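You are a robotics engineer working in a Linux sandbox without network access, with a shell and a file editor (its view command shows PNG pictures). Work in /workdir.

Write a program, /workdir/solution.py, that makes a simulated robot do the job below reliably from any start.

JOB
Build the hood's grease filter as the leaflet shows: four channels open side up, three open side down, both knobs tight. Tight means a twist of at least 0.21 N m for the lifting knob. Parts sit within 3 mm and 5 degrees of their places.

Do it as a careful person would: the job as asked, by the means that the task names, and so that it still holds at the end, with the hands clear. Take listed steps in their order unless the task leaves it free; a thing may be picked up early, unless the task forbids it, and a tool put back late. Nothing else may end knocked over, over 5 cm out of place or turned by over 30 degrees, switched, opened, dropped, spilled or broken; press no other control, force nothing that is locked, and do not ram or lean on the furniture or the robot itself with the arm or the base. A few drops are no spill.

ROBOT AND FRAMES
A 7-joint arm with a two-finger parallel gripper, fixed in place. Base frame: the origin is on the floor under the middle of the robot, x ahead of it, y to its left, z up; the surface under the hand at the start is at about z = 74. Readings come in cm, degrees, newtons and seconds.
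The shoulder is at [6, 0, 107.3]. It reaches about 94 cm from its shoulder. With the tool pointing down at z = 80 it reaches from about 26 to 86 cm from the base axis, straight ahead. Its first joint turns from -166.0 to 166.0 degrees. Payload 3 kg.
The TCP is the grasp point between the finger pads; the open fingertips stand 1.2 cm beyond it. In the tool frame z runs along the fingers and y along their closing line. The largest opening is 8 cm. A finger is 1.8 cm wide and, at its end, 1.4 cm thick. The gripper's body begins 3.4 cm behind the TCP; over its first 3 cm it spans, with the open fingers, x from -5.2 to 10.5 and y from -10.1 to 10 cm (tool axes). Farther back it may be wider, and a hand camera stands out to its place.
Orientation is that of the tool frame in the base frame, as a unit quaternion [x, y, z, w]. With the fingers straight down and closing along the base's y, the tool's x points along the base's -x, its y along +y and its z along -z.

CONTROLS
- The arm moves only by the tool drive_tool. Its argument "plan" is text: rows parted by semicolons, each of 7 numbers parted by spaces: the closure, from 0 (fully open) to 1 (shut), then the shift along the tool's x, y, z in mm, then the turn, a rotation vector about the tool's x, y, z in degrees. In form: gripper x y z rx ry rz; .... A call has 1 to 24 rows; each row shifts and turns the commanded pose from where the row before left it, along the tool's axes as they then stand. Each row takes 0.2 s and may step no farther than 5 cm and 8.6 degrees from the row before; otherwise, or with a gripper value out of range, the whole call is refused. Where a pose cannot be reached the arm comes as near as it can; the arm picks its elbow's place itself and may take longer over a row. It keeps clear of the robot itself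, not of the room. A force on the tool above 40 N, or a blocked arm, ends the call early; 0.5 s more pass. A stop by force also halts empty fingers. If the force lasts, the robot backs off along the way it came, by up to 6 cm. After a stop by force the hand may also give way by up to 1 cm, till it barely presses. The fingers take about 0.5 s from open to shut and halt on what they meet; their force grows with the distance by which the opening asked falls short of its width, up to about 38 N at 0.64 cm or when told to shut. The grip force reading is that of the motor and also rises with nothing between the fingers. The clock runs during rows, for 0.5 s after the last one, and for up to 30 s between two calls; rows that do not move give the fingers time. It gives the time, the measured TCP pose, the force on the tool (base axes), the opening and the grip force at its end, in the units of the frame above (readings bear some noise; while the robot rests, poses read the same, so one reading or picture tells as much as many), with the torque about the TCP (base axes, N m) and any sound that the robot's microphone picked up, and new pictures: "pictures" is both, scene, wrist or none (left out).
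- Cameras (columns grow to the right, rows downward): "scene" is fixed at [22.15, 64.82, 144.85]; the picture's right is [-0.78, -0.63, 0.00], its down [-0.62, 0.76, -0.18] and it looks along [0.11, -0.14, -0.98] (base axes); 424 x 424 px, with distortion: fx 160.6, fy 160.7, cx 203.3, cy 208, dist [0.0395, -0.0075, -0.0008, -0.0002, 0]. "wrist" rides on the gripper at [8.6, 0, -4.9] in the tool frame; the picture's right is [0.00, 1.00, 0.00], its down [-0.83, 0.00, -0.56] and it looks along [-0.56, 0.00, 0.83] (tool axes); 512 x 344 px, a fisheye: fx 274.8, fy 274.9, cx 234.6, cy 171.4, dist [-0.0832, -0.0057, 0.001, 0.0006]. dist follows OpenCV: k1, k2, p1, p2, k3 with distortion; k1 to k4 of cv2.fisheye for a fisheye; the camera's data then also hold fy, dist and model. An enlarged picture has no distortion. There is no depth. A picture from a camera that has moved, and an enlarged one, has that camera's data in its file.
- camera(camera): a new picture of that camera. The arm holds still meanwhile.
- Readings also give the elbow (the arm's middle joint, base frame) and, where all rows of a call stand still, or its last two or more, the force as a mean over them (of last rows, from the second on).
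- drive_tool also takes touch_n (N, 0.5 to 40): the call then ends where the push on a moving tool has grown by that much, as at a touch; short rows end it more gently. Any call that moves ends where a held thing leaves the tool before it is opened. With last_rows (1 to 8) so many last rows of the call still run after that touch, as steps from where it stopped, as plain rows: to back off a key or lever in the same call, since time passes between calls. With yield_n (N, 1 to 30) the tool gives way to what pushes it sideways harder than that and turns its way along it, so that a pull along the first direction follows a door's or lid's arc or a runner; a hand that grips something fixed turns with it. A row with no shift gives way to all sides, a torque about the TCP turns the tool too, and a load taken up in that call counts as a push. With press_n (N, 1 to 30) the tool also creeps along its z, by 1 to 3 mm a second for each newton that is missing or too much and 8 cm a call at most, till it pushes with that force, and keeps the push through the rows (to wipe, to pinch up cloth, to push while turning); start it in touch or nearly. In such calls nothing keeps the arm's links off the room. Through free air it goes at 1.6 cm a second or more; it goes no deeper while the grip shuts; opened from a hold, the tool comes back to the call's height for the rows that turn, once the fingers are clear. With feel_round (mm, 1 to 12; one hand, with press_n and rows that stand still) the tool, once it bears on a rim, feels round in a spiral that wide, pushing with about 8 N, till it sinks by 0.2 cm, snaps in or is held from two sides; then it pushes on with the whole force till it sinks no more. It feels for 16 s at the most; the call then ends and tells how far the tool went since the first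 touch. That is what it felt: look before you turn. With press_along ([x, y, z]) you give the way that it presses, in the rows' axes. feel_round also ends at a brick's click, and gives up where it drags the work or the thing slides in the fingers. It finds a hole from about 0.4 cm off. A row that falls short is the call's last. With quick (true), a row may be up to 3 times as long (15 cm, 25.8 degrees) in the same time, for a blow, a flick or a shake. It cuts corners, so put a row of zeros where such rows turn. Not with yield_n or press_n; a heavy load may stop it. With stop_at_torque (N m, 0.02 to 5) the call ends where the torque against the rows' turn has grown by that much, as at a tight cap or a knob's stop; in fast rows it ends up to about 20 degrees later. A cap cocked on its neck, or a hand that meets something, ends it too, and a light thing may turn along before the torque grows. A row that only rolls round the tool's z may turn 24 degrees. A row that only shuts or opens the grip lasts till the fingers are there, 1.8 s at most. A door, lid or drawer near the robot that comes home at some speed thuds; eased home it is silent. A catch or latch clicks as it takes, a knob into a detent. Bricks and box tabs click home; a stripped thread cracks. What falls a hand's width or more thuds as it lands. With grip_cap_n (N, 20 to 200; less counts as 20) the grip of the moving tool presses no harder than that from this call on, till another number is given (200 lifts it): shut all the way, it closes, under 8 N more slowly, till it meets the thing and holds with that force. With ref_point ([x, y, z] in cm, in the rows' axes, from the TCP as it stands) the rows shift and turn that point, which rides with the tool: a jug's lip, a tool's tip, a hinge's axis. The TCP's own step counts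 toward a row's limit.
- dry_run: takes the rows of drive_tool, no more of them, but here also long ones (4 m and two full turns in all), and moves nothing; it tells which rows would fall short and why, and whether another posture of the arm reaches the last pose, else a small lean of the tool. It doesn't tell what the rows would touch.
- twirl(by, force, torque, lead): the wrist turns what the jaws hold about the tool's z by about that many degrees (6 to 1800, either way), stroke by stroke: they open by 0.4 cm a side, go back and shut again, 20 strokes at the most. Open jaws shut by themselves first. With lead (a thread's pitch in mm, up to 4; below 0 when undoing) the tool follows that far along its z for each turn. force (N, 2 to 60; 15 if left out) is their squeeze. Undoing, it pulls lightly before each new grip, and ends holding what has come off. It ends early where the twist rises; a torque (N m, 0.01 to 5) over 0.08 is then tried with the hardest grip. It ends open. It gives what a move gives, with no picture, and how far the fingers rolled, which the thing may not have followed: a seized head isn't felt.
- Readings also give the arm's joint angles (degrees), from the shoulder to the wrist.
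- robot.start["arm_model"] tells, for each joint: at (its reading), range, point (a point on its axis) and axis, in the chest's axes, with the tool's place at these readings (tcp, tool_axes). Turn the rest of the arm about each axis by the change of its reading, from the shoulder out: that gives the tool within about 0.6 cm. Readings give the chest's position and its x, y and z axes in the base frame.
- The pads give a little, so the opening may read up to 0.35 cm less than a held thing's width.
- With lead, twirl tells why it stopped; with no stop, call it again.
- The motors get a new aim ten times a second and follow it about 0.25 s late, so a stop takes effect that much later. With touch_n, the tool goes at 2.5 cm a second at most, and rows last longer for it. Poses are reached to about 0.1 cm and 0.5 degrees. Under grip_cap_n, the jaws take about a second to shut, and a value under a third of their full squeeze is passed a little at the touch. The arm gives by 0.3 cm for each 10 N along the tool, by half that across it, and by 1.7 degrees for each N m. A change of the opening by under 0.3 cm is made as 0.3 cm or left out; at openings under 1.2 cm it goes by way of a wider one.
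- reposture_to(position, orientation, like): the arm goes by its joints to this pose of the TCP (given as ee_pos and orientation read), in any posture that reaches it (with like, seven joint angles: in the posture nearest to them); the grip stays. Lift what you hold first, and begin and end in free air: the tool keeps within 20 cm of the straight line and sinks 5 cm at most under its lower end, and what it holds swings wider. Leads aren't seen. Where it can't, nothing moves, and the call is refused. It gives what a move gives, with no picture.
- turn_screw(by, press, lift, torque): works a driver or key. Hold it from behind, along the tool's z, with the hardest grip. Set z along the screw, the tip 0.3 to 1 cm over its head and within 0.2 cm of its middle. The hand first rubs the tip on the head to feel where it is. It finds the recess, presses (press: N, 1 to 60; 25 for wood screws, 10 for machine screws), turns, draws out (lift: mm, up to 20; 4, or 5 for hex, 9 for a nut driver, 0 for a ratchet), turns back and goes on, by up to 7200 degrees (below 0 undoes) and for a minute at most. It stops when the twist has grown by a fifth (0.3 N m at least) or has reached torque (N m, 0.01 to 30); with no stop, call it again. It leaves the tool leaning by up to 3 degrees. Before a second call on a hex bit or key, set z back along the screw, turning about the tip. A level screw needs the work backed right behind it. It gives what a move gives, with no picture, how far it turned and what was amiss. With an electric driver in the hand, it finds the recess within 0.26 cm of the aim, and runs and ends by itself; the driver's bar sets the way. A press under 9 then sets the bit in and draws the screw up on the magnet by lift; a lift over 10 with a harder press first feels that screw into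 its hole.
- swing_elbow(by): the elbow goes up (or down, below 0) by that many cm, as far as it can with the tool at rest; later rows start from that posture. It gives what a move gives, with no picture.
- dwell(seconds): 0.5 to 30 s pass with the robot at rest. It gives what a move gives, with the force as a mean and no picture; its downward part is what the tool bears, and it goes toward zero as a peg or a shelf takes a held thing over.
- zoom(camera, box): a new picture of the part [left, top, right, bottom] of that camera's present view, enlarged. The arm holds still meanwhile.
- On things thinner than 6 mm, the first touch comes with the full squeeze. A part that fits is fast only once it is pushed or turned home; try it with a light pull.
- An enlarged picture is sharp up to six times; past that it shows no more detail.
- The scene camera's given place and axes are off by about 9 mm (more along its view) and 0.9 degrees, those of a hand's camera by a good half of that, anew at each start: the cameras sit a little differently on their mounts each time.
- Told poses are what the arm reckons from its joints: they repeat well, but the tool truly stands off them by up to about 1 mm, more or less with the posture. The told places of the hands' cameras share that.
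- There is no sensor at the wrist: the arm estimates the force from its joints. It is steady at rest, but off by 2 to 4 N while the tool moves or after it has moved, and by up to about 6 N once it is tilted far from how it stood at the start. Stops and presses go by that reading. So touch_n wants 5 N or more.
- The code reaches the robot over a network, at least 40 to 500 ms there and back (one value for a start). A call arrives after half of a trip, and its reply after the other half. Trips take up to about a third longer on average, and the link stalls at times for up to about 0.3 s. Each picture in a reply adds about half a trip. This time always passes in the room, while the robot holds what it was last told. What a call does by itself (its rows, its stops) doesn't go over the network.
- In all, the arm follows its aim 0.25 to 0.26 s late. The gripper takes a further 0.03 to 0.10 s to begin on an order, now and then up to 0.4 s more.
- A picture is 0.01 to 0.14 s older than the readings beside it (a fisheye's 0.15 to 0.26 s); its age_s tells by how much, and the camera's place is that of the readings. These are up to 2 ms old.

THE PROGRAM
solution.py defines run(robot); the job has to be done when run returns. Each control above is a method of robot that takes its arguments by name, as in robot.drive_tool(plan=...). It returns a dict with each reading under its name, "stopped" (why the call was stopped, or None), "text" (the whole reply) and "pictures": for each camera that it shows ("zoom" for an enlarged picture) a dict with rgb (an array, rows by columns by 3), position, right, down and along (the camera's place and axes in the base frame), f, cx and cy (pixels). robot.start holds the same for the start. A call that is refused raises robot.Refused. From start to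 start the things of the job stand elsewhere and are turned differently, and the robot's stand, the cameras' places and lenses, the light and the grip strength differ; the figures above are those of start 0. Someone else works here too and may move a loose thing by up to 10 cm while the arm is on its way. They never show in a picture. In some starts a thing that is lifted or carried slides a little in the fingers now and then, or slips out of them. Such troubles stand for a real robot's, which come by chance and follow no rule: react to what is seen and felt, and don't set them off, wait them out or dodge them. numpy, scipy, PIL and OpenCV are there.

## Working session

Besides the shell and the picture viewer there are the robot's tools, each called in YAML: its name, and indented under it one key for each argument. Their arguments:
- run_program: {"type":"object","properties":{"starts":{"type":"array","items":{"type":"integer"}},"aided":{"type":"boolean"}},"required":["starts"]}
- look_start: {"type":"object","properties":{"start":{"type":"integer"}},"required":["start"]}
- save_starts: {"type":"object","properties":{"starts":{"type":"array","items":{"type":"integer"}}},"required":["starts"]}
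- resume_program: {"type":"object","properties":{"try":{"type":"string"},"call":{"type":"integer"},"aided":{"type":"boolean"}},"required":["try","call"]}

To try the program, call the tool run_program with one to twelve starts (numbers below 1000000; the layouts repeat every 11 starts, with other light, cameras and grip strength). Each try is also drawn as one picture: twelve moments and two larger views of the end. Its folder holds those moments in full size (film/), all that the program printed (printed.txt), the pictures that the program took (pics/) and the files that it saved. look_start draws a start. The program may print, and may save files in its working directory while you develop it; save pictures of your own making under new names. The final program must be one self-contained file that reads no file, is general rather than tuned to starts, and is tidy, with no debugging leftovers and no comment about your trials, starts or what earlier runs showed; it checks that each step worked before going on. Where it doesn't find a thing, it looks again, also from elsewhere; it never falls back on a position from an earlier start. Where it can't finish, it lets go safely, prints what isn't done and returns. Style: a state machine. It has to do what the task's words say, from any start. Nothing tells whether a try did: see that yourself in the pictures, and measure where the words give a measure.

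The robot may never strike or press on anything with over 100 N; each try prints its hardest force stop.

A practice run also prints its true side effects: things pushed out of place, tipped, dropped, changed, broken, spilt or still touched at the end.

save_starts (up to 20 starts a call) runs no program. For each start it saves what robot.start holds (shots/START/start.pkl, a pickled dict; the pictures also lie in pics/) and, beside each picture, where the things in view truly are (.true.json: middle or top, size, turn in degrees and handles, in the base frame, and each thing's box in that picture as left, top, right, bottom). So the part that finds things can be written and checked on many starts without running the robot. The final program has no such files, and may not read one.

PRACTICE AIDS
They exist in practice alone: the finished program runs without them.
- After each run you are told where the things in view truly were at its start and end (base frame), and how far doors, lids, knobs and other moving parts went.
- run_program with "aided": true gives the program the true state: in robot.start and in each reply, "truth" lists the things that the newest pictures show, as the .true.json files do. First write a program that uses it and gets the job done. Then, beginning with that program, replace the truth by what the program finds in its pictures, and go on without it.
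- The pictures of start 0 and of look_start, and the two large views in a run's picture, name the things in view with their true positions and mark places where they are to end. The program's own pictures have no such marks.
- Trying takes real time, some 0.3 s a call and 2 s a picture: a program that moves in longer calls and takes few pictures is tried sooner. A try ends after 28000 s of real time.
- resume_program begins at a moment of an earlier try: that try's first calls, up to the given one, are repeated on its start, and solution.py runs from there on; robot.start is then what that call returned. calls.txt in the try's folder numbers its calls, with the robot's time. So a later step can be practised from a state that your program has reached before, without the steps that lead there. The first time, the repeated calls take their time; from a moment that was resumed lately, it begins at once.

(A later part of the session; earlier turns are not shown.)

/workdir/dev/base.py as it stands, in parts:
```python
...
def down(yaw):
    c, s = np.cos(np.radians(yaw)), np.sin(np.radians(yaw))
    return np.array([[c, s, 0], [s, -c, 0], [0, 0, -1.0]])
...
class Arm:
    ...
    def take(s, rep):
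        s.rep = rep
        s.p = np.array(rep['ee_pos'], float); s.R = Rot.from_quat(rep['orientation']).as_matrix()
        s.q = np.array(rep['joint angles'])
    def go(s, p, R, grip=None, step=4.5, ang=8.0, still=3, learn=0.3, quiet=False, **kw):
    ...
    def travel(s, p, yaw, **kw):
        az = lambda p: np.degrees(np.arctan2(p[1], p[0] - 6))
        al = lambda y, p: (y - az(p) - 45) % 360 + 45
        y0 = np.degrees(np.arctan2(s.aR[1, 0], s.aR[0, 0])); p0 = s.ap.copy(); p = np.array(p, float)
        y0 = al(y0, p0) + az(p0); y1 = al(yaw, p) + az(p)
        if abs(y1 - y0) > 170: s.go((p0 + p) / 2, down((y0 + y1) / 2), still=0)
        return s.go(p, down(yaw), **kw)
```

View /workdir/tmp/a.png

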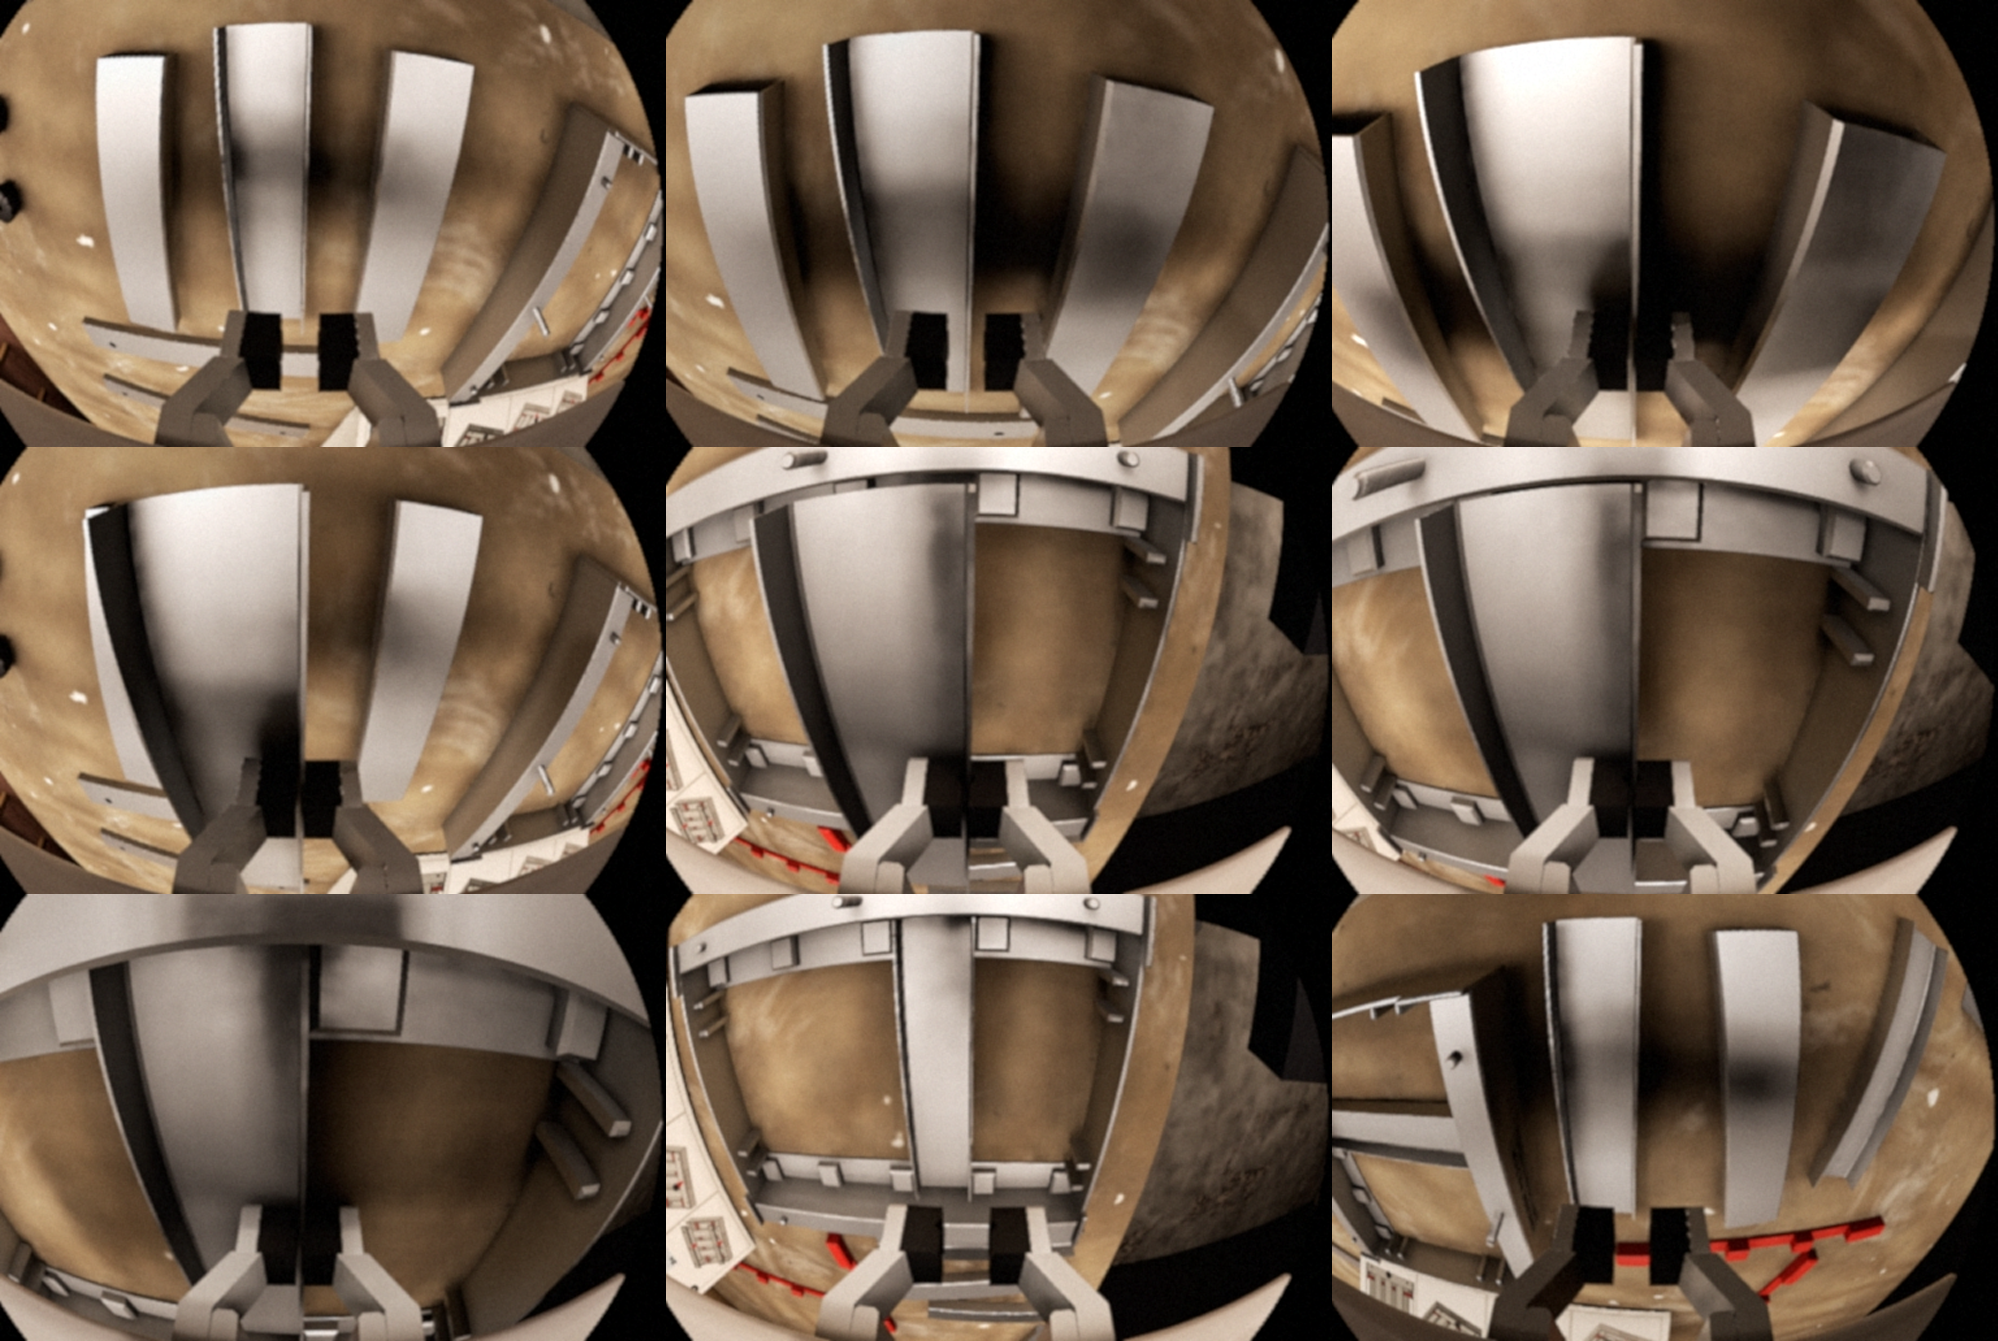

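View /workdir/tmp/b.png

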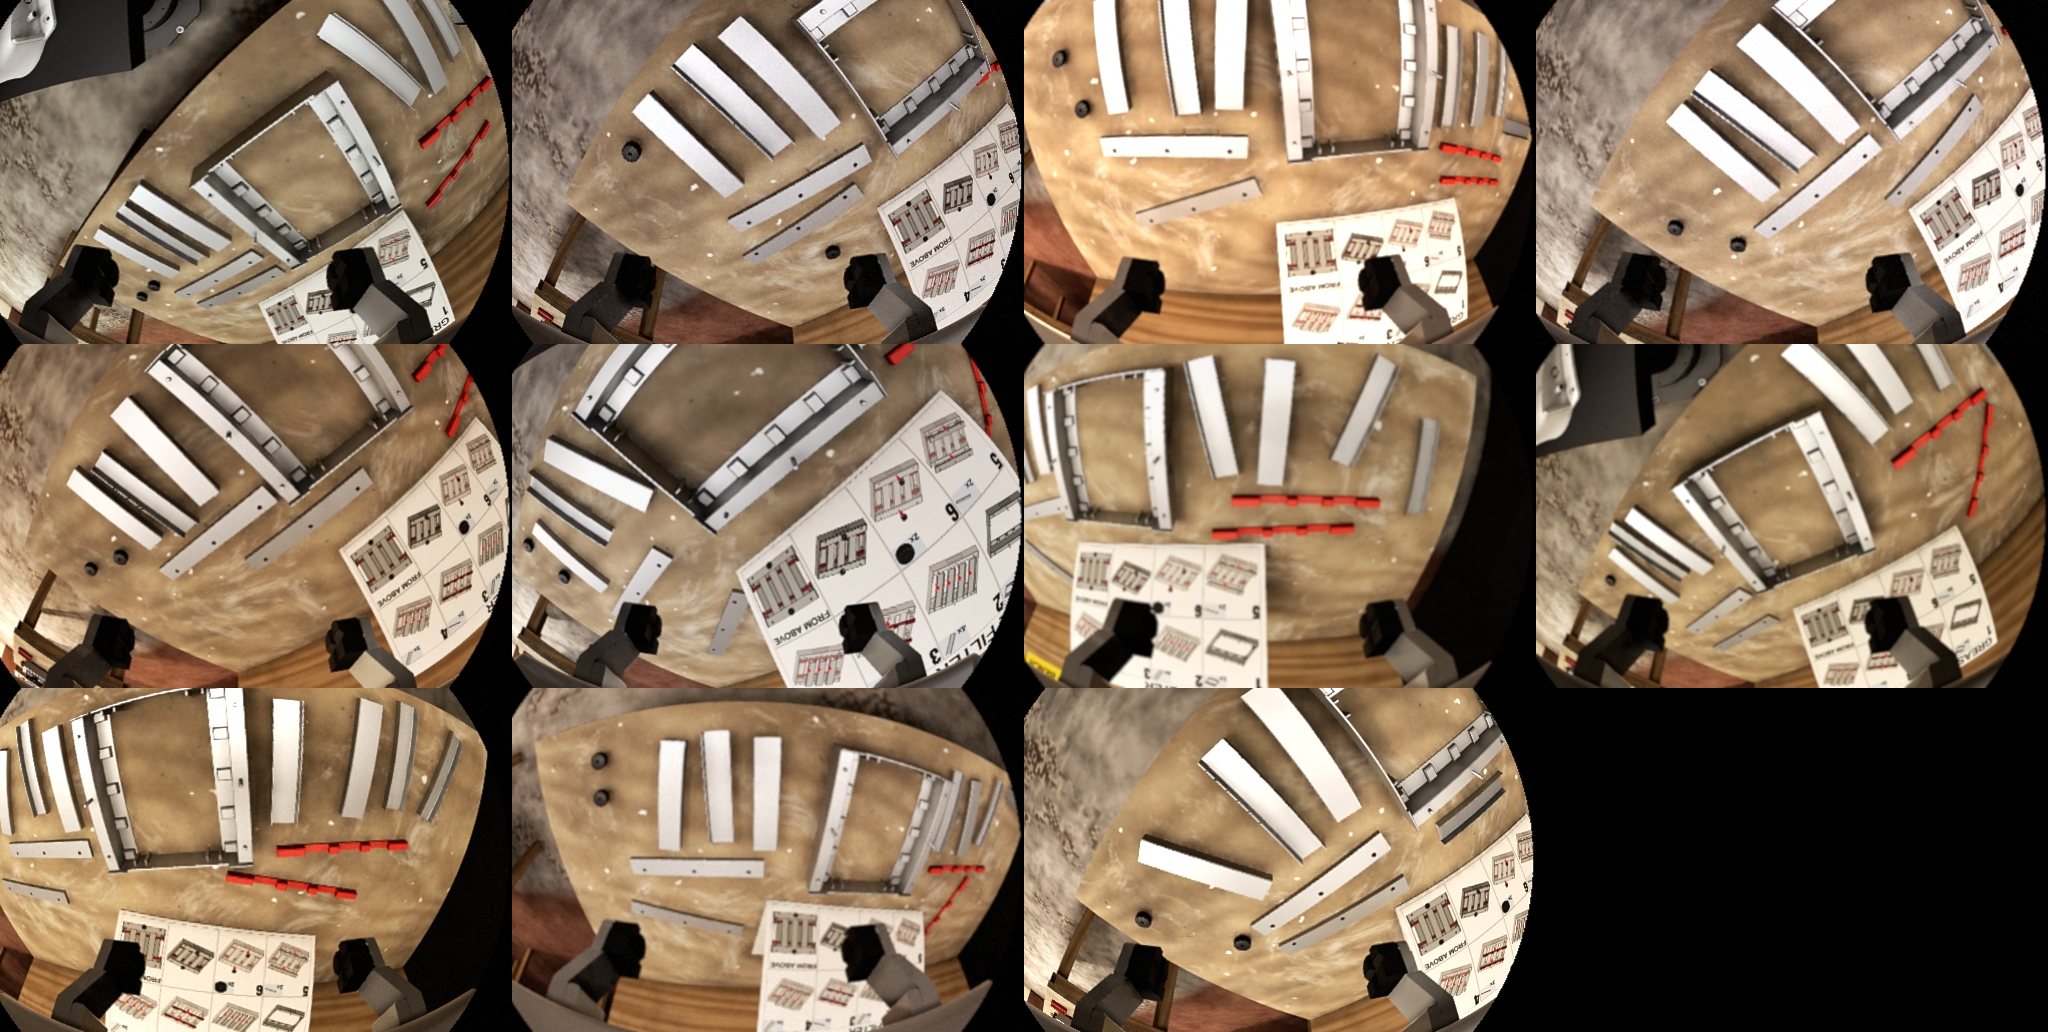

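```bash
cd /workdir && cat > dev/ex5.py <<'EOF'
def run(robot):
    a = Arm(robot)
    u = lambda d: np.array([np.cos(np.radians(d)), np.sin(np.radians(d))])
    S = np.array([6., 0])
    things = list(robot.start['truth'])
    F = [t for t in things if 'frame' in t['name']][0]
    Fc = np.array(F['centre'][:2]); azF = np.degrees(np.arctan2(*(Fc - S)[::-1]))
    az = lambda p: np.degrees(np.arctan2(p[1], p[0] - 6))
    azs = [az(t['centre']) for t in things]
    data = dict(start=robot.start, survey=[], cal=[])
    a0 = az(a.p); a.grip = 0
    print('az0', a0, 'azF', azF, 'range', min(azs), max(azs), 'scene', robot.start['pictures']['scene']['position'])
    def arc(to, **kw):
        cur = az(a.ap); n = int(np.ceil(abs(to - cur) / 25)) or 1
        for k in range(1, n + 1):
            t = cur + (to - cur) * k / n
            if k < n: a.go([*(S + 36 * u(t)), 103], down(t + 180), still=0, quiet=True)
            else: return a.go([*(S + 36 * u(t)), 103], down(t + 180), **kw)
    angles = [azF + d for d in (-75, -50, -25, 0, 25, 50, 75) if -65 < azF + d < 110]
    if abs(angles[0] - a0) > abs(angles[-1] - a0): angles = angles[::-1]
    for t in angles: data['survey'].append(arc(t, pictures='wrist'))
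    arc(azF)
    r = robot.swing_elbow(by=15); a.take(r); print(r['joint angles'], r['elbow'], r['stopped'])
    a.ap, a.aR = a.p.copy(), a.R.copy()
    for rel, z, d in ((180, 93, 4.5), (90, 93, 4.5), (135, 85, 1), (270, 93, 4.5), (360, 93, 4.5), (315, 85, 1), (225, 85, 1)):
        y = azF + rel
        data['cal'].append(a.travel([*(Fc + d * u(y)), z], y, pictures='wrist'))
    pickle.dump(data, open('data.pkl', 'wb'))
EOF
cat dev/base.py dev/ex5.py > solution.py; tail -5 runs/007_start9/printed.txt | cut -c1-600
```

```text
time_s: 426.5 | ee_pos: [50.07, 31.32, 81.35] | orientation: [0.049, 0.999, 0.003, 0.002] | wrist_force: [-1.1, 1.2, -0.1] | mean force: [-0.91, 1.35, 0.15] | moment: [-0.19, -0.06, 0.03] | finger_gap: 4.53 | grasp_force: 0.0 | joint angles: [44.0, 24.7, -7.9, 128.9, 7.6, 26.5, 35.6] | elbow: [21.59, 13.49, 132.6] | chest position: [0.0, 0.01, 107.31] | chest axes: [[1.0, 0.0, 0.0], [0.0, 1.0, 0.0], [0.0, 0.0, 1.0]] | fingers rolled: 720.0 | strokes: 6
   TRUTH [('filter f', [49.4, 20.7, 77.2], 176.0, 0, [74.0, 80.5]), ('lifting ', [50.1, 31.5, 80.1], -8.0, 0, [79.2, 81.0])]
time_s: 496.8 | ee_pos: [50.06, 31.25, 81.5] | orientation: [-0.242, 0.97, 0.002, -0.001] | wrist_force: [-1.7, 1.1, 0.4] | mean force: [-1.53, 0.98, 0.44] | moment: [-0.13, -0.14, 0.07] | finger_gap: 4.53 | grasp_force: 0.1 | joint angles: [39.6, 24.3, -3.9, 128.8, 4.1, 27.0, 4.4] | elbow: [22.2, 12.6, 132.69] | chest position: [0.0, 0.01, 107.31] | chest axes: [[1.0, 0.0, 0.0], [0.0, 1.0, 0.0], [0.0, 0.0, 1.0]] | fingers rolled: 900.0 | strokes: 8 | stopped: the twist at the wrist rose to the torque asked for
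   TRUTH [('filter f', [49.4, 20.6, 77.2], 176.0, 0, [74.0, 80.5]), ('lifting ', [50.1, 31.4, 79.9], 166.0, 0, [79.0, 80.8])]
21 go [50.06 31.25 87.5 ] err [ 0.   -0.01  0.03] [0. 0. 0.] [ 39.9  16.4  -4.4 129.4   2.7  34.3   5.4] [-0.4, 0.1, 0.0] [0.04, 0.01, 0.03] 4.83 0.0  
```

run_program:
  starts: [11,12,13,14,15,16,17,18,19,20,21]
  aided: true

```text
start 11: the program ran to its end; ended at 43 s after 19 calls; force stops 0; side effects: none; picture: runs/008_start11/film.png
truly, at the start (base frame, cm): filter frame middle [34.3, 46.3, 77.2], turned -140.0 degrees; baffle channel middle [14.5, 54.8, 74.8], turned -26.0 degrees; baffle channel middle [46.3, 21.9, 74.8], turned -44.0 degrees; baffle channel middle [2.5, 65.2, 74.8], turned -42.0 degrees; baffle channel middle [-2.7, 79.5, 74.8], turned 24.0 degrees; baffle channel middle [41.6, 26.0, 74.8], turned 138.0 degrees; baffle channel middle [8.8, 61.2, 74.8], turned 135.0 degrees; baffle channel middle [52.3, 14.7, 74.8], turned 141.0 degrees; spacer comb middle [18.3, 76.2, 74.8], turned -49.0 degrees; end rail middle [60.3, 30.4, 74.4], turned -46.0 degrees; spacer comb middle [30.3, 82.6, 74.8], turned 148.0 degrees; end rail middle [65.9, 35.5, 74.4], turned -47.0 degrees; lifting knob middle [71.3, 10.6, 74.9], turned 57.0 degrees; lifting knob middle [64.6, 15.7, 74.9], turned -148.0 degrees; leaflet middle [63.6, 62.0, 87.3], turned -41.0 degrees
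truly, at the end (base frame, cm): filter frame middle [34.3, 46.3, 77.2], turned -140.0 degrees; baffle channel middle [14.5, 54.8, 74.8], turned -26.0 degrees; baffle channel middle [46.3, 21.9, 74.8], turned -44.0 degrees; baffle channel middle [2.5, 65.2, 74.8], turned -42.0 degrees; baffle channel middle [-2.7, 79.5, 74.8], turned 24.0 degrees; baffle channel middle [41.6, 26.0, 74.8], turned 138.0 degrees; baffle channel middle [8.8, 61.2, 74.8], turned 135.0 degrees; baffle channel middle [52.3, 14.7, 74.8], turned 141.0 degrees; spacer comb middle [18.3, 76.2, 74.8], turned -49.0 degrees; end rail middle [60.3, 30.4, 74.4], turned -46.0 degrees; spacer comb middle [30.3, 82.6, 74.8], turned 148.0 degrees; end rail middle [65.9, 35.5, 74.4], turned -47.0 degrees; lifting knob middle [71.3, 10.6, 74.9], turned 57.0 degrees; lifting knob middle [64.6, 15.7, 74.9], turned -148.0 degrees; leaflet middle [63.6, 62.0, 87.3], turned -41.0 degrees
az0 38.99976016270617 azF 58.565429075528634 range 9.220268913525643 96.24525267867698 scene [ 40.14 -48.81 129.66]
3 go [ 40.53 -10.19 103.  ] err [-0.01 -0.    0.03] [ 0.13  0.1  -0.  ] [  7.5 -33.4 -23.7 154.8 -15.1  57.3  12.1] [-0.6, 0.9, -0.2] [-0.23, -0.11, -0.02] 8.01 0.1  
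5 go [ 41.6    5.36 103.  ] err [ 0.02  0.05 -0.02] [0.   0.   0.04] [ 23.5 -31.8 -14.7 155.2  -9.3  56.    7.6] [-0.2, -0.5, -2.2] [0.22, -0.09, 0.09] 8.01 0.0  
6 go [ 36.   19.9 103. ] err [-0.02  0.01 -0.06] [ 0.14 -0.08  0.04] [ 39.6 -31.1  -6.  155.5  -3.6  55.3   2.8] [0.7, -0.5, -2.2] [0.12, -0.04, 0.08] 8.01 0.0  
7 go [ 24.77  30.72 103.  ] err [-0.04  0.03 -0.06] [-0.24 -0.27  0.1 ] [ 54.4 -30.9   4.4 155.4   2.3  55.5  -1.9] [0.7, 0.0, -0.3] [0.19, -0.01, -0.19] 8.01 0.0  
8 go [ 10.03  35.77 103.  ] err [-0.   -0.03 -0.01] [0.   0.   0.11] [ 70.6 -31.6  12.9 155.3   8.1  55.9  -6.5] [-0.6, 0.3, -1.2] [-0.06, -0.1, 0.09] 8.01 0.0  
9 go [ -5.46  34.13 103.  ] err [ 0.02 -0.02 -0.05] [ 0.21 -0.29  0.08] [ 98.2 -31.4  10.4 155.4   6.2  55.6  -5. ] [0.6, -0.4, -0.6] [0.21, -0.06, 0.06] 8.01 0.1  
11 go [ 24.77  30.72 103.  ] err [-0.03 -0.04 -0.01] [-0.04 -0.16  0.1 ] [ 67.4 -31.3  -8.8 155.5  -5.7  55.6   4.4] [-2.6, 0.7, -1.1] [-0.05, -0.35, 0.0] 8.01 0.2  
[67.5, -31.3, -8.8, 155.5, -5.7, 55.6, 4.4] [3.49, -9.21, 138.51] None
12 go [31.95 42.46 93.  ] err [ 0.11 -0.09 -0.03] [-0.16  0.04 -0.41] [ 68.3   3.9  -9.8 137.    1.1  39.3  -0.7] [-1.5, 1.8, -3.4] [-0.16, -0.17, 0.13] 8.01 0.1  
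13 go [30.46 48.65 93.  ] err [ 0.1 -0.1  0. ] [-0.05  0.25 -0.25] [ 78.3  11.  -15.3 127.5   4.6  42.2  91.5] [0.1, 0.5, -1.1] [0.06, -0.09, -0.08] 8.01 0.1  
14 go [33.33 46.07 85.  ] err [-0.02 -0.04  0.02] [-0.1  -0.13 -0.13] [ 68.   19.1  -8.3 130.4   5.   30.8  42.5] [-0.6, 1.1, -0.3] [0.02, -0.06, 0.04] 8.01 0.1  
15 go [38.14 43.95 93.  ] err [ 0.06 -0.02  0.02] [-0.06 -0.22 -0.03] [ 46.7  10.7   7.2 127.6  -2.2  41.8 -93.1] [-0.9, 0.1, -1.0] [0.05, -0.13, -0.02] 8.01 0.1  
16 go [36.65 50.14 93.  ] err [ 0.1  -0.01 -0.07] [-0.16  0.04 -0.16] [  41.3   17.9   17.8  118.    -7.6   45.3 -174.7] [0.0, 1.2, -0.8] [-0.05, -0.11, 0.04] 8.01 0.1  
17 go [35.27 46.53 85.  ] err [ 0.02 -0.01  0.04] [-0.04  0.34 -0.01] [  46.6   21.1   10.8  127.3   -6.8   32.3 -131.1] [-1.1, 0.3, -0.4] [0.12, -0.24, 0.06] 8.01 0.1  
18 go [34.53 45.33 85.  ] err [0.07 0.01 0.07] [ 0.3   0.2  -0.17] [ 61.7  18.9  -3.8 130.3   3.   30.7 -47.9] [-1.0, 1.0, -1.1] [-0.03, 0.0, 0.01] 8.01 0.1

start 12: the program ran to its end; ended at 44 s after 20 calls; force stops 0; side effects: none; picture: runs/008_start12/film.png
truly, at the start (base frame, cm): filter frame middle [40.3, 46.5, 77.2], turned -46.0 degrees; baffle channel middle [20.6, 54.4, 74.8], turned -51.0 degrees; baffle channel middle [52.4, 22.3, 74.8], turned -46.0 degrees; baffle channel middle [11.3, 65.0, 74.8], turned -47.0 degrees; baffle channel middle [1.4, 76.8, 74.8], turned -135.0 degrees; baffle channel middle [48.8, 28.3, 74.8], turned 135.0 degrees; baffle channel middle [15.9, 61.2, 74.8], turned 135.0 degrees; baffle channel middle [58.7, 15.7, 74.8], turned 130.0 degrees; spacer comb middle [22.8, 72.4, 74.8], turned -47.0 degrees; end rail middle [66.7, 31.9, 74.4], turned -54.0 degrees; spacer comb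 middle [36.1, 74.2, 74.8], turned -55.0 degrees; end rail middle [75.2, 33.4, 74.4], turned 135.0 degrees; lifting knob middle [59.2, 6.6, 74.9], turned 150.0 degrees; lifting knob middle [81.9, 41.1, 74.9], turned 76.0 degrees
truly, at the end (base frame, cm): filter frame middle [40.3, 46.5, 77.2], turned -46.0 degrees; baffle channel middle [20.6, 54.4, 74.8], turned -51.0 degrees; baffle channel middle [11.3, 65.0, 74.8], turned -47.0 degrees; baffle channel middle [1.4, 76.8, 74.8], turned -135.0 degrees; baffle channel middle [48.8, 28.3, 74.8], turned 135.0 degrees; baffle channel middle [15.9, 61.2, 74.8], turned 135.0 degrees; spacer comb middle [22.8, 72.4, 74.8], turned -47.0 degrees; end rail middle [66.7, 31.9, 74.4], turned -54.0 degrees; spacer comb middle [36.1, 74.2, 74.8], turned -55.0 degrees; end rail middle [75.2, 33.4, 74.4], turned 135.0 degrees; leaflet middle [65.1, 69.9, 87.3], turned -51.0 degrees
az0 13.873388527286894 azF 53.586237725752 range 7.071989265926993 93.42768342391636 scene [  5.43  49.89 144.9 ]
2 go [ 39.51 -13.14 103.  ] err [ 0.01 -0.04  0.02] [ 0.11 -0.02  0.1 ] [ -6.3 -31.8 -15.1 155.1  -9.3  56.2   7.4] [0.1, 0.1, -1.0] [-0.06, -0.03, -0.07] 8.0 0.0  
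4 go [ 41.93   2.25 103.  ] err [0.02 0.02 0.05] [-0.11 -0.   -0.15] [  8.8 -31.   -5.1 155.3  -3.3  55.6   2.8] [0.0, -0.7, 0.6] [0.05, -0.21, -0.05] 8.0 0.2  
5 go [ 37.61  17.23 103.  ] err [ 0.02 -0.01  0.08] [ 0.22  0.06 -0.21] [ 24.  -31.    4.4 155.3   3.   55.6  -2.2] [0.1, -0.2, -0.5] [0.15, -0.09, -0.07] 8.0 0.1  
7 go [ 27.37  28.97 103.  ] err [-0.03 -0.07  0.04] [-0.    0.26  0.16] [ 40.6 -31.7  12.8 155.2   8.3  56.3  -6.9] [1.0, -2.2, 0.5] [0.25, -0.01, -0.14] 8.0 0.0  
9 go [ 13.12  35.29 103.  ] err [-0.02 -0.01  0.06] [ 0.07 -0.09 -0.19] [ 56.  -33.3  22.3 155.   14.3  57.  -11.3] [-0.1, -0.9, 0.4] [0.2, 0.02, -0.08] 8.0 0.1  
10 go [ -2.46  34.99 103.  ] err [ 0.04 -0.    0.1 ] [0.3  0.2  0.06] [ 78.3 -34.   24.8 155.   16.4  57.2 -13.3] [1.3, -0.7, -0.8] [0.2, 0.07, 0.02] 8.0 0.0  
12 go [ 27.37  28.97 103.  ] err [-0.02 -0.06  0.04] [ 0.21 -0.15  0.  ] [ 47.2 -31.3   6.4 155.5   4.   55.5  -3.3] [-0.5, 0.1, -0.6] [0.01, 0.11, 0.07] 8.0 0.1  
[47.2, -31.3, 6.4, 155.5, 4.0, 55.5, -3.3] [-1.12, -6.31, 138.61] None
13 go [37.63 42.88 93.  ] err [ 0.05 -0.02 -0.1 ] [-0.05  0.1   0.16] [ 44.9   9.2   8.6 130.   -2.1  41.1   1.3] [0.8, -1.8, -1.4] [0.19, -0.01, -0.06] 8.0 0.0  
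14 go [36.68 49.17 93.  ] err [-0.03  0.01 -0.1 ] [-0.4   0.25  0.16] [ 56.2  16.    1.9 119.8  -0.7  44.7  94.8] [-0.2, -0.9, -0.6] [0.22, -0.15, -0.01] 8.0 0.1  
15 go [39.31 46.35 85.  ] err [-0.06 -0.   -0.08] [-0.14  0.33 -0.1 ] [ 49.   23.6   5.2 122.8  -3.5  34.1  48.2] [0.6, -0.1, -0.4] [0.11, 0.1, 0.0] 8.0 0.1  
16 go [43.92 43.83 93.  ] err [-0.03  0.02 -0.12] [-0.14 -0.07 -0.2 ] [ 22.   17.8  28.  120.  -11.9  44.9 -86.1] [0.7, -1.6, 0.3] [0.16, -0.02, -0.15] 8.0 0.0  
17 go [42.97 50.12 93.  ] err [ 0.04 -0.05 -0.13] [-0.1  0.2  0. ] [  15.1   29.1   42.   109.2  -24.6   51.2 -164.3] [0.6, -2.1, 0.8] [0.2, -0.05, -0.06] 8.0 0.0  
18 go [41.29 46.65 85.  ] err [ 0.    0.01 -0.1 ] [ 0.12 -0.11 -0.1 ] [  23.7   28.9   29.2  119.1  -22.9   37.2 -120.2] [1.2, -1.1, -0.3] [0.17, 0.09, 0.01] 8.0 0.0  
19 go [40.45 45.51 85.  ] err [ 0.03 -0.04 -0.03] [0.   0.   0.17] [ 38.2  24.1  14.4 122.8 -10.4  34.2 -38.8] [-0.4, -0.1, 0.3] [0.04, 0.05, -0.01] 8.0 0.1

start 13: the program ran to its end; ended at 47 s after 25 calls; force stops 0; side effects: none; picture: runs/008_start13/film.png
truly, at the start (base frame, cm): filter frame middle [46.7, 19.4, 77.2], turned 7.0 degrees; baffle channel middle [45.9, 37.7, 74.8], turned -83.0 degrees; baffle channel middle [45.5, -5.5, 74.8], turned 93.0 degrees; baffle channel middle [41.4, 55.3, 74.8], turned -84.0 degrees; baffle channel middle [52.3, 71.3, 74.8], turned 0.0 degrees; baffle channel middle [44.4, 1.5, 74.8], turned 87.0 degrees; baffle channel middle [44.2, 46.6, 74.8], turned 97.0 degrees; baffle channel middle [43.8, -16.6, 74.8], turned 92.0 degrees; spacer comb middle [60.4, 51.7, 74.8], turned -95.0 degrees; end rail middle [60.1, -9.2, 74.4], turned -92.0 degrees; spacer comb middle [67.8, 55.2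, 74.8], turned 87.0 degrees; end rail middle [72.4, -6.8, 74.4], turned -70.0 degrees; lifting knob middle [42.0, -27.7, 74.9], turned -63.0 degrees; lifting knob middle [52.0, -24.0, 74.9], turned 121.0 degrees
truly, at the end (base frame, cm): filter frame middle [46.7, 19.4, 77.2], turned 7.0 degrees; baffle channel middle [45.9, 37.7, 74.8], turned -83.0 degrees; baffle channel middle [45.5, -5.5, 74.8], turned 93.0 degrees; baffle channel middle [41.4, 55.3, 74.8], turned -84.0 degrees; baffle channel middle [52.3, 71.3, 74.8], turned 0.0 degrees; baffle channel middle [44.4, 1.5, 74.8], turned 87.0 degrees; baffle channel middle [44.2, 46.6, 74.8], turned 97.0 degrees; baffle channel middle [43.8, -16.6, 74.8], turned 92.0 degrees; spacer comb middle [60.4, 51.7, 74.8], turned -95.0 degrees; end rail middle [60.1, -9.2, 74.4], turned -92.0 degrees; spacer comb middle [67.8, 55.2, 74.8], turned 87.0 degrees; end rail middle [72.4, -6.8, 74.4], turned -70.0 degrees; lifting knob middle [42.0, -27.7, 74.9], turned -63.0 degrees; lifting knob middle [52.0, -24.0, 74.9], turned 121.0 degrees; leaflet middle [84.2, 30.3, 87.3], turned -84.0 degrees
] err [-0.03  0.01 -0.06] [-0.26 -0.01  0.12] [-16.9 -36.1 -32.  154.8 -21.6  58.7  17.3] [-0.7, -1.3, -1.4] [0.22, 0.04, 0.04] 7.99 0.0  
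5 go [ 38.75 -14.94 103.  ] err [-0.02  0.01  0.02] [-0.25 -0.06 -0.31] [ -0.4 -33.7 -23.8 155.1 -15.7  57.1  12.9] [-0.3, -1.9, -1.1] [0.14, -0.03, 0.14] 7.99 0.0  
7 go [ 42.    0.3 103. ] err [-0.01 -0.02  0.02] [ 0.23 -0.11 -0.03] [ 16.2 -32.  -15.7 155.3  -9.7  56.1   7.9] [-1.1, -0.4, -0.8] [0.09, -0.01, 0.2] 7.99 0.1  
9 go [ 38.5   15.49 103.  ] err [0.01 0.06 0.06] [0.2  0.16 0.06] [ 31.1 -30.9  -5.5 155.2  -3.2  55.7   2.6] [0.1, -0.8, -1.3] [0.17, -0.03, 0.13] 7.99 0.1  
10 go [ 28.91  27.77 103.  ] err [-0.01  0.02  0.03] [-0.26  0.01  0.08] [ 47.  -30.8   3.5 155.2   1.9  55.7  -1.6] [-1.3, 0.3, -1.6] [-0.09, -0.2, 0.14] 7.99 0.1  
11 go [ 15.02  34.85 103.  ] err [ 0.03 -0.03  0.05] [ 0.02  0.16 -0.19] [ 62.  -31.7  13.3 155.2   8.5  56.1  -6.7] [-0.7, -1.6, -2.3] [0.18, 0.03, 0.25] 7.99 0.0  
13 go [ -0.55  35.4  103.  ] err [-0.03 -0.01  0.01] [ 0.01 -0.16  0.07] [ 78.4 -33.   21.9 155.   13.9  56.9 -11.2] [0.9, 0.1, -1.4] [0.1, 0.04, 0.18] 7.99 0.0  
17 go [ 38.5   15.49 103.  ] err [-0.08  0.01 -0.04] [ 0.03 -0.11  0.17] [ 31.2 -31.2  -5.6 155.6  -3.5  55.4   2.7] [0.5, 0.0, -1.2] [0.02, 0.2, 0.09] 7.99 0.0  
[31.2, -31.2, -5.6, 155.6, -3.5, 55.4, 2.7] [-1.6, -5.5, 138.6] None
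18 go [42.64 17.46 93.  ] err [ 0.03 -0.09  0.01] [ 0.03 -0.11  0.17] [ 31.6 -10.4  -6.5 154.2  -1.9  36.    1.1] [-0.5, -0.4, 2.1] [-0.04, -0.09, 0.17] 7.99 0.0  
19 go [44.76 23.46 93.  ] err [ 0.1  -0.06  0.03] [ 0.    0.   -0.16] [ 26.8  -2.8   4.2 145.4   0.4  37.3  95.5] [-1.0, -0.8, -1.2] [0.16, -0.08, 0.14] 7.99 0.2  
20 go [45.76 19.73 85.  ] err [0.01 0.04 0.06] [-0.09  0.13 -0.18] [ 23.    7.8   3.3 148.1  -1.2  24.2  47. ] [-2.2, 0.4, -0.2] [-0.03, -0.26, 0.11] 7.99 0.0  
21 go [48.64 15.34 93.  ] err [-0.03 -0.07  0.01] [ 0.19 -0.12 -0.16] [ 14.5  -3.    5.2 145.8   0.7  37.  -96.1] [0.1, -0.3, -0.5] [0.1, 0.06, 0.02] 7.99 0.2  
22 go [50.76 21.34 93.  ] err [ 0.07 -0.02  0.07] [-0.05  0.22 -0.19] [  16.9    3.6    8.5  137.2   -0.9   39.4 -179.2] [-1.5, -1.4, -1.3] [0.2, -0.32, 0.21] 7.99 0.0  
23 go [47.64 19.07 85.  ] err [ 0.04 -0.05  0.02] [-0.02 -0.11 -0.07] [  23.2    9.6    1.3  145.6   -0.8   24.7 -135.2] [0.8, -0.1, -0.7] [0.12, 0.13, 0.05] 7.99 0.0  
24 go [46.37 18.46 85.  ] err [0.03 0.02 0.  ] [-0.09 -0.07  0.14] [ 32.2   8.   -7.3 148.2   2.3  23.9 -47.7] [0.0, -0.4, 0.3] [0.13, 0.06, 0.01] 7.99 0.1

start 14: the program crashed; ended at 0 s after 0 calls; force stops 0; side effects: none; picture: runs/008_start14/film.png
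truly, at the start (base frame, cm): 
truly, at the end (base frame, cm): 
Traceback (most recent call last):
  File "solution.py", line 60, in run
    F = [t for t in things if 'frame' in t['name']][0]
        ~~~~~~~~~~~~~~~~~~~~~~~~~~~~~~~~~~~~~~~~~~~^^^
IndexError: list index out of range

start 15: the program crashed; ended at 0 s after 0 calls; force stops 0; side effects: none; picture: runs/008_start15/film.png
truly, at the start (base frame, cm): 
truly, at the end (base frame, cm): 
Traceback (most recent call last):
  File "solution.py", line 60, in run
    F = [t for t in things if 'frame' in t['name']][0]
        ~~~~~~~~~~~~~~~~~~~~~~~~~~~~~~~~~~~~~~~~~~~^^^
IndexError: list index out of range

start 16: the program crashed; ended at 0 s after 0 calls; force stops 0; side effects: none; picture: runs/008_start16/film.png
truly, at the start (base frame, cm): 
truly, at the end (base frame, cm): 
Traceback (most recent call last):
  File "solution.py", line 60, in run
    F = [t for t in things if 'frame' in t['name']][0]
        ~~~~~~~~~~~~~~~~~~~~~~~~~~~~~~~~~~~~~~~~~~~^^^
IndexError: list index out of range

start 17: the program ran to its end; ended at 52 s after 25 calls; force stops 0; side effects: none; picture: runs/008_start17/film.png
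truly, at the start (base frame, cm): filter frame middle [48.3, 9.0, 77.2], turned 175.0 degrees; baffle channel middle [44.9, 27.5, 74.8], turned -80.0 degrees; baffle channel middle [43.1, -17.3, 74.8], turned -84.0 degrees; baffle channel middle [51.6, 63.1, 74.8], turned -86.0 degrees; baffle channel middle [42.6, 49.8, 74.8], turned 71.0 degrees; baffle channel middle [41.2, -9.2, 74.8], turned 90.0 degrees; baffle channel middle [45.7, 36.4, 74.8], turned 87.0 degrees; baffle channel middle [42.3, -24.9, 74.8], turned 89.0 degrees; spacer comb middle [58.5, 42.5, 74.8], turned -90.0 degrees; end rail middle [60.3, -19.0, 74.4], turned -83.0 degrees; spacer comb middle [64.6, 38.6, 74.8], turned -87.0 degrees; end rail middle [79.2, -23.6, 74.4], turned -128.0 degrees; lifting knob middle [36.1, -38.2, 74.9], turned 129.0 degrees; lifting knob middle [42.6, -31.7, 74.9], turned -57.0 degrees; leaflet middle [78.0, 14.5, 87.3], turned -88.0 degrees
truly, at the end (base frame, cm): filter frame middle [48.3, 9.0, 77.2], turned 175.0 degrees; baffle channel middle [44.9, 27.5, 74.8], turned -80.0 degrees; baffle channel middle [43.1, -17.3, 74.8], turned -84.0 degrees; baffle channel middle [51.6, 63.1, 74.8], turned -86.0 degrees; baffle channel middle [42.6, 49.8, 74.8], turned 71.0 degrees; baffle channel middle [41.2, -9.2, 74.8], turned 90.0 degrees; baffle channel middle [45.7, 36.4, 74.8], turned 87.0 degrees; baffle channel middle [42.3, -24.9, 74.8], turned 89.0 degrees; spacer comb middle [58.5, 42.5, 74.8], turned -90.0 degrees; end rail middle [60.3, -19.0, 74.4], turned -83.0 degrees; spacer comb middle [64.6, 38.6, 74.8], turned -87.0 degrees; end rail middle [79.2, -23.6, 74.4], turned -128.0 degrees; lifting knob middle [36.1, -38.2, 74.9], turned 129.0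 degrees; lifting knob middle [42.6, -31.7, 74.9], turned -57.0 degrees; leaflet middle [78.0, 14.5, 87.3], turned -88.0 degrees
  ] err [-0.01 -0.03  0.03] [0.12 0.2  0.06] [-39.3 -33.2 -23.3 154.7 -15.   57.4  12.1] [0.6, 1.6, -0.1] [-0.16, 0.04, 0.13] 8.01 0.0  
5 go [ 34.37 -22.16 103.  ] err [0.02 0.05 0.05] [ 0.11 -0.04  0.07] [-23.6 -31.8 -14.2 155.2  -8.9  56.1   7.1] [0.3, 0.1, -0.7] [0.04, -0.09, 0.18] 8.01 0.1  
6 go [ 41.08  -8.09 103.  ] err [ 0.   -0.05 -0.04] [ 0.21 -0.14  0.13] [ -8.2 -31.   -4.9 155.4  -2.8  55.4   2.2] [-0.3, -0.2, -0.3] [-0.02, -0.24, 0.42] 8.01 0.1  
8 go [ 41.21   7.49 103.  ] err [ 0.01 -0.    0.  ] [0.22 0.14 0.16] [  7.3 -30.9   4.5 155.3   3.1  55.6  -2.7] [0.2, -0.6, -0.1] [0.21, -0.01, 0.2] 8.01 0.1  
10 go [ 34.75  21.67 103.  ] err [ 0.02 -0.01 -0.02] [-0.04  0.11 -0.18] [ 22.8 -31.6  14.  155.2   8.8  56.1  -6.9] [1.2, -1.3, 0.2] [0.24, -0.13, 0.16] 8.01 0.0  
12 go [ 22.89  31.79 103.  ] err [ 0.02 -0.03  0.05] [-0.1  -0.06 -0.01] [ 38.7 -33.3  23.  154.9  14.6  57.2 -11.8] [0.4, -0.7, 0.2] [0.14, -0.13, 0.08] 8.01 0.0  
14 go [  7.88  35.95 103.  ] err [ 0.06 -0.02 -0.04] [ 0.08 -0.08 -0.01] [ 55.2 -35.7  31.2 154.7  20.8  58.5 -16.8] [0.7, -1.0, 1.0] [0.06, -0.17, 0.14] 8.01 0.1  
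17 go [ 41.21   7.49 103.  ] err [-0.07  0.03  0.02] [-0.09 -0.24  0.28] [  8.  -31.2   4.1 155.5   2.4  55.4  -2.2] [1.1, -0.4, 0.0] [-0.01, -0.02, 0.26] 8.01 0.0  
[8.0, -31.1, 4.1, 155.5, 2.5, 55.4, -2.2] [-3.29, -0.69, 138.6] None
18 go [43.9   8.06 93.  ] err [-0.01 -0.   -0.01] [ 0.2   0.25 -0.19] [  7.5 -13.3   4.7 157.3   2.3  36.2  -1.5] [0.3, 0.0, 0.9] [-0.04, -0.1, 0.2] 8.01 0.1  
19 go [47.36 13.4  93.  ] err [ 0.03  0.01 -0.01] [-0.12  0.39 -0.24] [  0.5  -5.7  17.7 148.6   2.9  37.2  94.1] [-0.1, 0.1, -0.7] [0.02, -0.25, 0.14] 8.01 0.0  
20 go [47.46  9.54 85.  ] err [ 0.02 -0.   -0.01] [-0.07 -0.22 -0.26] [ -1.8   5.8  14.1 151.7  -3.8  22.5  49. ] [1.3, 1.3, 0.1] [-0.19, 0.04, 0.17] 8.01 0.1  
21 go [49.24  4.6  93.  ] err [-0.01 -0.03 -0.03] [ 0.32  0.03 -0.08] [ -4.4  -5.7  10.6 148.9   2.2  36.8 -97.5] [1.4, 0.4, -0.9] [0.14, -0.05, 0.21] 8.01 0.0  
22 go [52.7   9.94 93.  ] err [-0.    0.03 -0.01] [ 0.1   0.13 -0.19] [   1.2    0.9   10.8  140.9   -0.2   38.3 -179.7] [-0.4, -0.8, -0.2] [0.06, -0.24, 0.07] 8.01 0.0  
23 go [49.14  8.46 85.  ] err [ 0.02 -0.1   0.04] [-0.08  0.14  0.22] [   2.6    7.4    8.   148.9   -2.5   23.9 -134.4] [0.0, 1.0, -1.2] [-0.08, -0.16, 0.2] 8.01 0.1  
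24 go [47.76  8.16 85.  ] err [0.01 0.01 0.01] [ 0.05 -0.1   0.22] [ 10.7   5.6   0.4 151.7   0.   22.5 -46.1] [1.4, -1.2, 0.0] [0.11, -0.2, 0.16] 8.01 0.0

start 18: the program crashed; ended at 0 s after 0 calls; force stops 0; side effects: none; picture: runs/008_start18/film.png
truly, at the start (base frame, cm): 
truly, at the end (base frame, cm): 
Traceback (most recent call last):
  File "solution.py", line 60, in run
    F = [t for t in things if 'frame' in t['name']][0]
        ~~~~~~~~~~~~~~~~~~~~~~~~~~~~~~~~~~~~~~~~~~~^^^
IndexError: list index out of range

start 19: the program crashed; ended at 0 s after 0 calls; force stops 0; side effects: none; picture: runs/008_start19/film.png
truly, at the start (base frame, cm): 
truly, at the end (base frame, cm): 
Traceback (most recent call last):
  File "solution.py", line 60, in run
    F = [t for t in things if 'frame' in t['name']][0]
        ~~~~~~~~~~~~~~~~~~~~~~~~~~~~~~~~~~~~~~~~~~~^^^
IndexError: list index out of range

start 20: the program ran to its end; ended at 50 s after 24 calls; force stops 0; side effects: none; picture: runs/008_start20/film.png
truly, at the start (base frame, cm): filter frame middle [49.5, 20.8, 77.2], turned 176.0 degrees; baffle channel middle [45.0, 37.7, 74.8], turned -92.0 degrees; baffle channel middle [44.2, -7.5, 74.8], turned -88.0 degrees; baffle channel middle [42.4, 55.2, 74.8], turned -100.0 degrees; baffle channel middle [37.4, 73.1, 74.8], turned 166.0 degrees; baffle channel middle [45.0, -0.2, 74.8], turned 91.0 degrees; baffle channel middle [45.2, 46.3, 74.8], turned 98.0 degrees; baffle channel middle [45.1, -15.3, 74.8], turned 82.0 degrees; spacer comb middle [59.0, 50.5, 74.8], turned -90.0 degrees; end rail middle [58.9, -12.7, 74.4], turned -90.0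 degrees; spacer comb middle [73.9, 52.0, 74.8], turned 163.0 degrees; end rail middle [73.2, -16.3, 74.4], turned -105.0 degrees; lifting knob middle [44.1, -28.4, 74.9], turned 179.0 degrees; lifting knob middle [37.2, -27.5, 74.9], turned 101.0 degrees
truly, at the end (base frame, cm): filter frame middle [49.5, 20.8, 77.2], turned 176.0 degrees; baffle channel middle [45.0, 37.7, 74.8], turned -92.0 degrees; baffle channel middle [44.2, -7.5, 74.8], turned -88.0 degrees; baffle channel middle [42.4, 55.2, 74.8], turned -100.0 degrees; baffle channel middle [37.4, 73.1, 74.8], turned 166.0 degrees; baffle channel middle [45.0, -0.2, 74.8], turned 91.0 degrees; baffle channel middle [45.2, 46.3, 74.8], turned 98.0 degrees; baffle channel middle [45.1, -15.3, 74.8], turned 82.0 degrees; spacer comb middle [59.0, 50.5, 74.8], turned -90.0 degrees; end rail middle [58.9, -12.7, 74.4], turned -90.0 degrees; spacer comb middle [73.9, 52.0, 74.8], turned 163.0 degrees; lifting knob middle [44.1, -28.4, 74.9], turned 179.0 degrees; lifting knob middle [37.2, -27.5, 74.9], turned 101.0 degrees; leaflet middle [79.3, 20.6, 87.3], turned -98.0 degrees
7.35 103.  ] err [ 0.03 -0.04  0.02] [0.1  0.21 0.05] [-45.8 -30.7  -3.6 155.1  -2.4  55.7   1.9] [1.2, 1.5, -2.2] [0.08, 0.25, 0.12] 8.0 0.0  
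2 go [ 38.77 -14.9  103.  ] err [-0.08  0.01  0.  ] [ 0.11 -0.02 -0.04] [-29.7 -31.1   5.1 155.4   3.4  55.6  -2.7] [-0.2, 0.8, -1.2] [0.09, -0.03, 0.02] 8.0 0.0  
4 go [ 42.     0.35 103.  ] err [ 0.03 -0.05 -0.03] [ 0.   0.  -0.1] [-15.  -31.8  15.4 155.2   9.7  56.1  -7.7] [-1.1, -0.9, -1.2] [0.35, -0.12, -0.09] 8.0 0.1  
6 go [ 38.48  15.53 103.  ] err [-0.02 -0.02 -0.03] [ 0.36 -0.04  0.1 ] [  0.6 -33.8  24.5 155.1  16.3  57.1 -13.1] [-0.9, 0.6, -0.4] [0.21, 0.0, -0.09] 8.0 0.1  
8 go [ 28.87  27.8  103.  ] err [ 0.01 -0.04  0.01] [-0.05  0.1  -0.09] [ 17.5 -36.1  32.4 154.5  21.5  59.1 -17.4] [-1.3, 0.1, -0.8] [0.26, 0.07, 0.0] 8.0 0.2  
10 go [ 14.98  34.86 103.  ] err [ 0.02 -0.   -0.01] [ 0.3 -0.2 -0.1] [ 34.4 -39.8  39.9 154.2  27.9  61.1 -22.6] [-0.6, 1.0, -1.2] [0.21, -0.05, 0.01] 8.0 0.0  
12 go [ -0.59  35.39 103.  ] err [-0.03 -0.04  0.07] [ 0.1  -0.23 -0.25] [ 65.8 -36.9  34.1 154.5  22.8  59.4 -18.2] [-1.2, -0.4, -0.2] [0.29, 0.04, 0.04] 8.0 0.1  
16 go [ 38.48  15.53 103.  ] err [0.   0.05 0.01] [-0.09 -0.14  0.1 ] [ 18.1 -31.1   7.5 155.3   4.5  55.6  -3.6] [-1.4, 2.6, -1.5] [-0.02, -0.06, -0.07] 8.0 0.0  
[18.2, -31.1, 7.5, 155.3, 4.5, 55.6, -3.6] [-3.2, -1.89, 138.61] None
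17 go [45.44 18.86 93.  ] err [-0.   -0.02 -0.07] [-0.05  0.22 -0.15] [ 16.3  -5.1   9.4 148.4   1.5  37.   -0.9] [-0.8, 0.3, -0.3] [0.19, -0.07, 0.02] 8.0 0.0  
18 go [47.56 24.86 93.  ] err [ 0.   -0.11 -0.05] [-0.1   0.06  0.02] [ 16.7   2.   14.1 139.7  -0.9  38.5  95.9] [-1.2, -0.1, -0.2] [0.31, -0.13, -0.04] 8.0 0.0  
19 go [48.56 21.13 85.  ] err [-0.02  0.04 -0.02] [ 0.25  0.07 -0.14] [ 11.4  12.1  14.1 142.3  -6.1  26.2  50.2] [-1.5, 2.2, -1.1] [-0.07, -0.16, 0.08] 8.0 0.0  
20 go [51.44 16.74 93.  ] err [-0.05 -0.01 -0.06] [-0.09 -0.35 -0.14] [ -3.9   1.9  24.1 140.   -1.6  38.  -93.9] [1.1, 2.4, -1.9] [0.1, 0.1, -0.06] 8.0 0.1  
21 go [53.56 22.74 93.  ] err [ 0.05 -0.04 -0.04] [ 0.05 -0.22 -0.49] [  -4.7    9.4   30.2  131.2   -7.3   40.7 -174.4] [0.2, 1.5, -0.9] [0.04, 0.01, -0.01] 8.0 0.0  
22 go [50.44 20.47 85.  ] err [-0.04 -0.05  0.01] [-0.11  0.02  0.11] [   1.4   14.4   21.9  139.4  -11.7   27.7 -127.6] [0.6, 1.6, 0.3] [0.24, 0.07, 0.04] 8.0 0.1  
23 go [49.17 19.86 85.  ] err [-0.02 -0.1  -0.02] [ 0.25  0.04 -0.19] [ 14.2  11.8   9.8 142.4  -4.2  25.9 -42.8] [-0.4, 0.3, -0.3] [0.14, 0.12, 0.12] 8.0 0.1

start 21: the program crashed; ended at 0 s after 0 calls; force stops 0; side effects: none; picture: runs/008_start21/film.png
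truly, at the start (base frame, cm): 
truly, at the end (base frame, cm): 
Traceback (most recent call last):
  File "solution.py", line 60, in run
    F = [t for t in things if 'frame' in t['name']][0]
        ~~~~~~~~~~~~~~~~~~~~~~~~~~~~~~~~~~~~~~~~~~~^^^
IndexError: list index out of range
```

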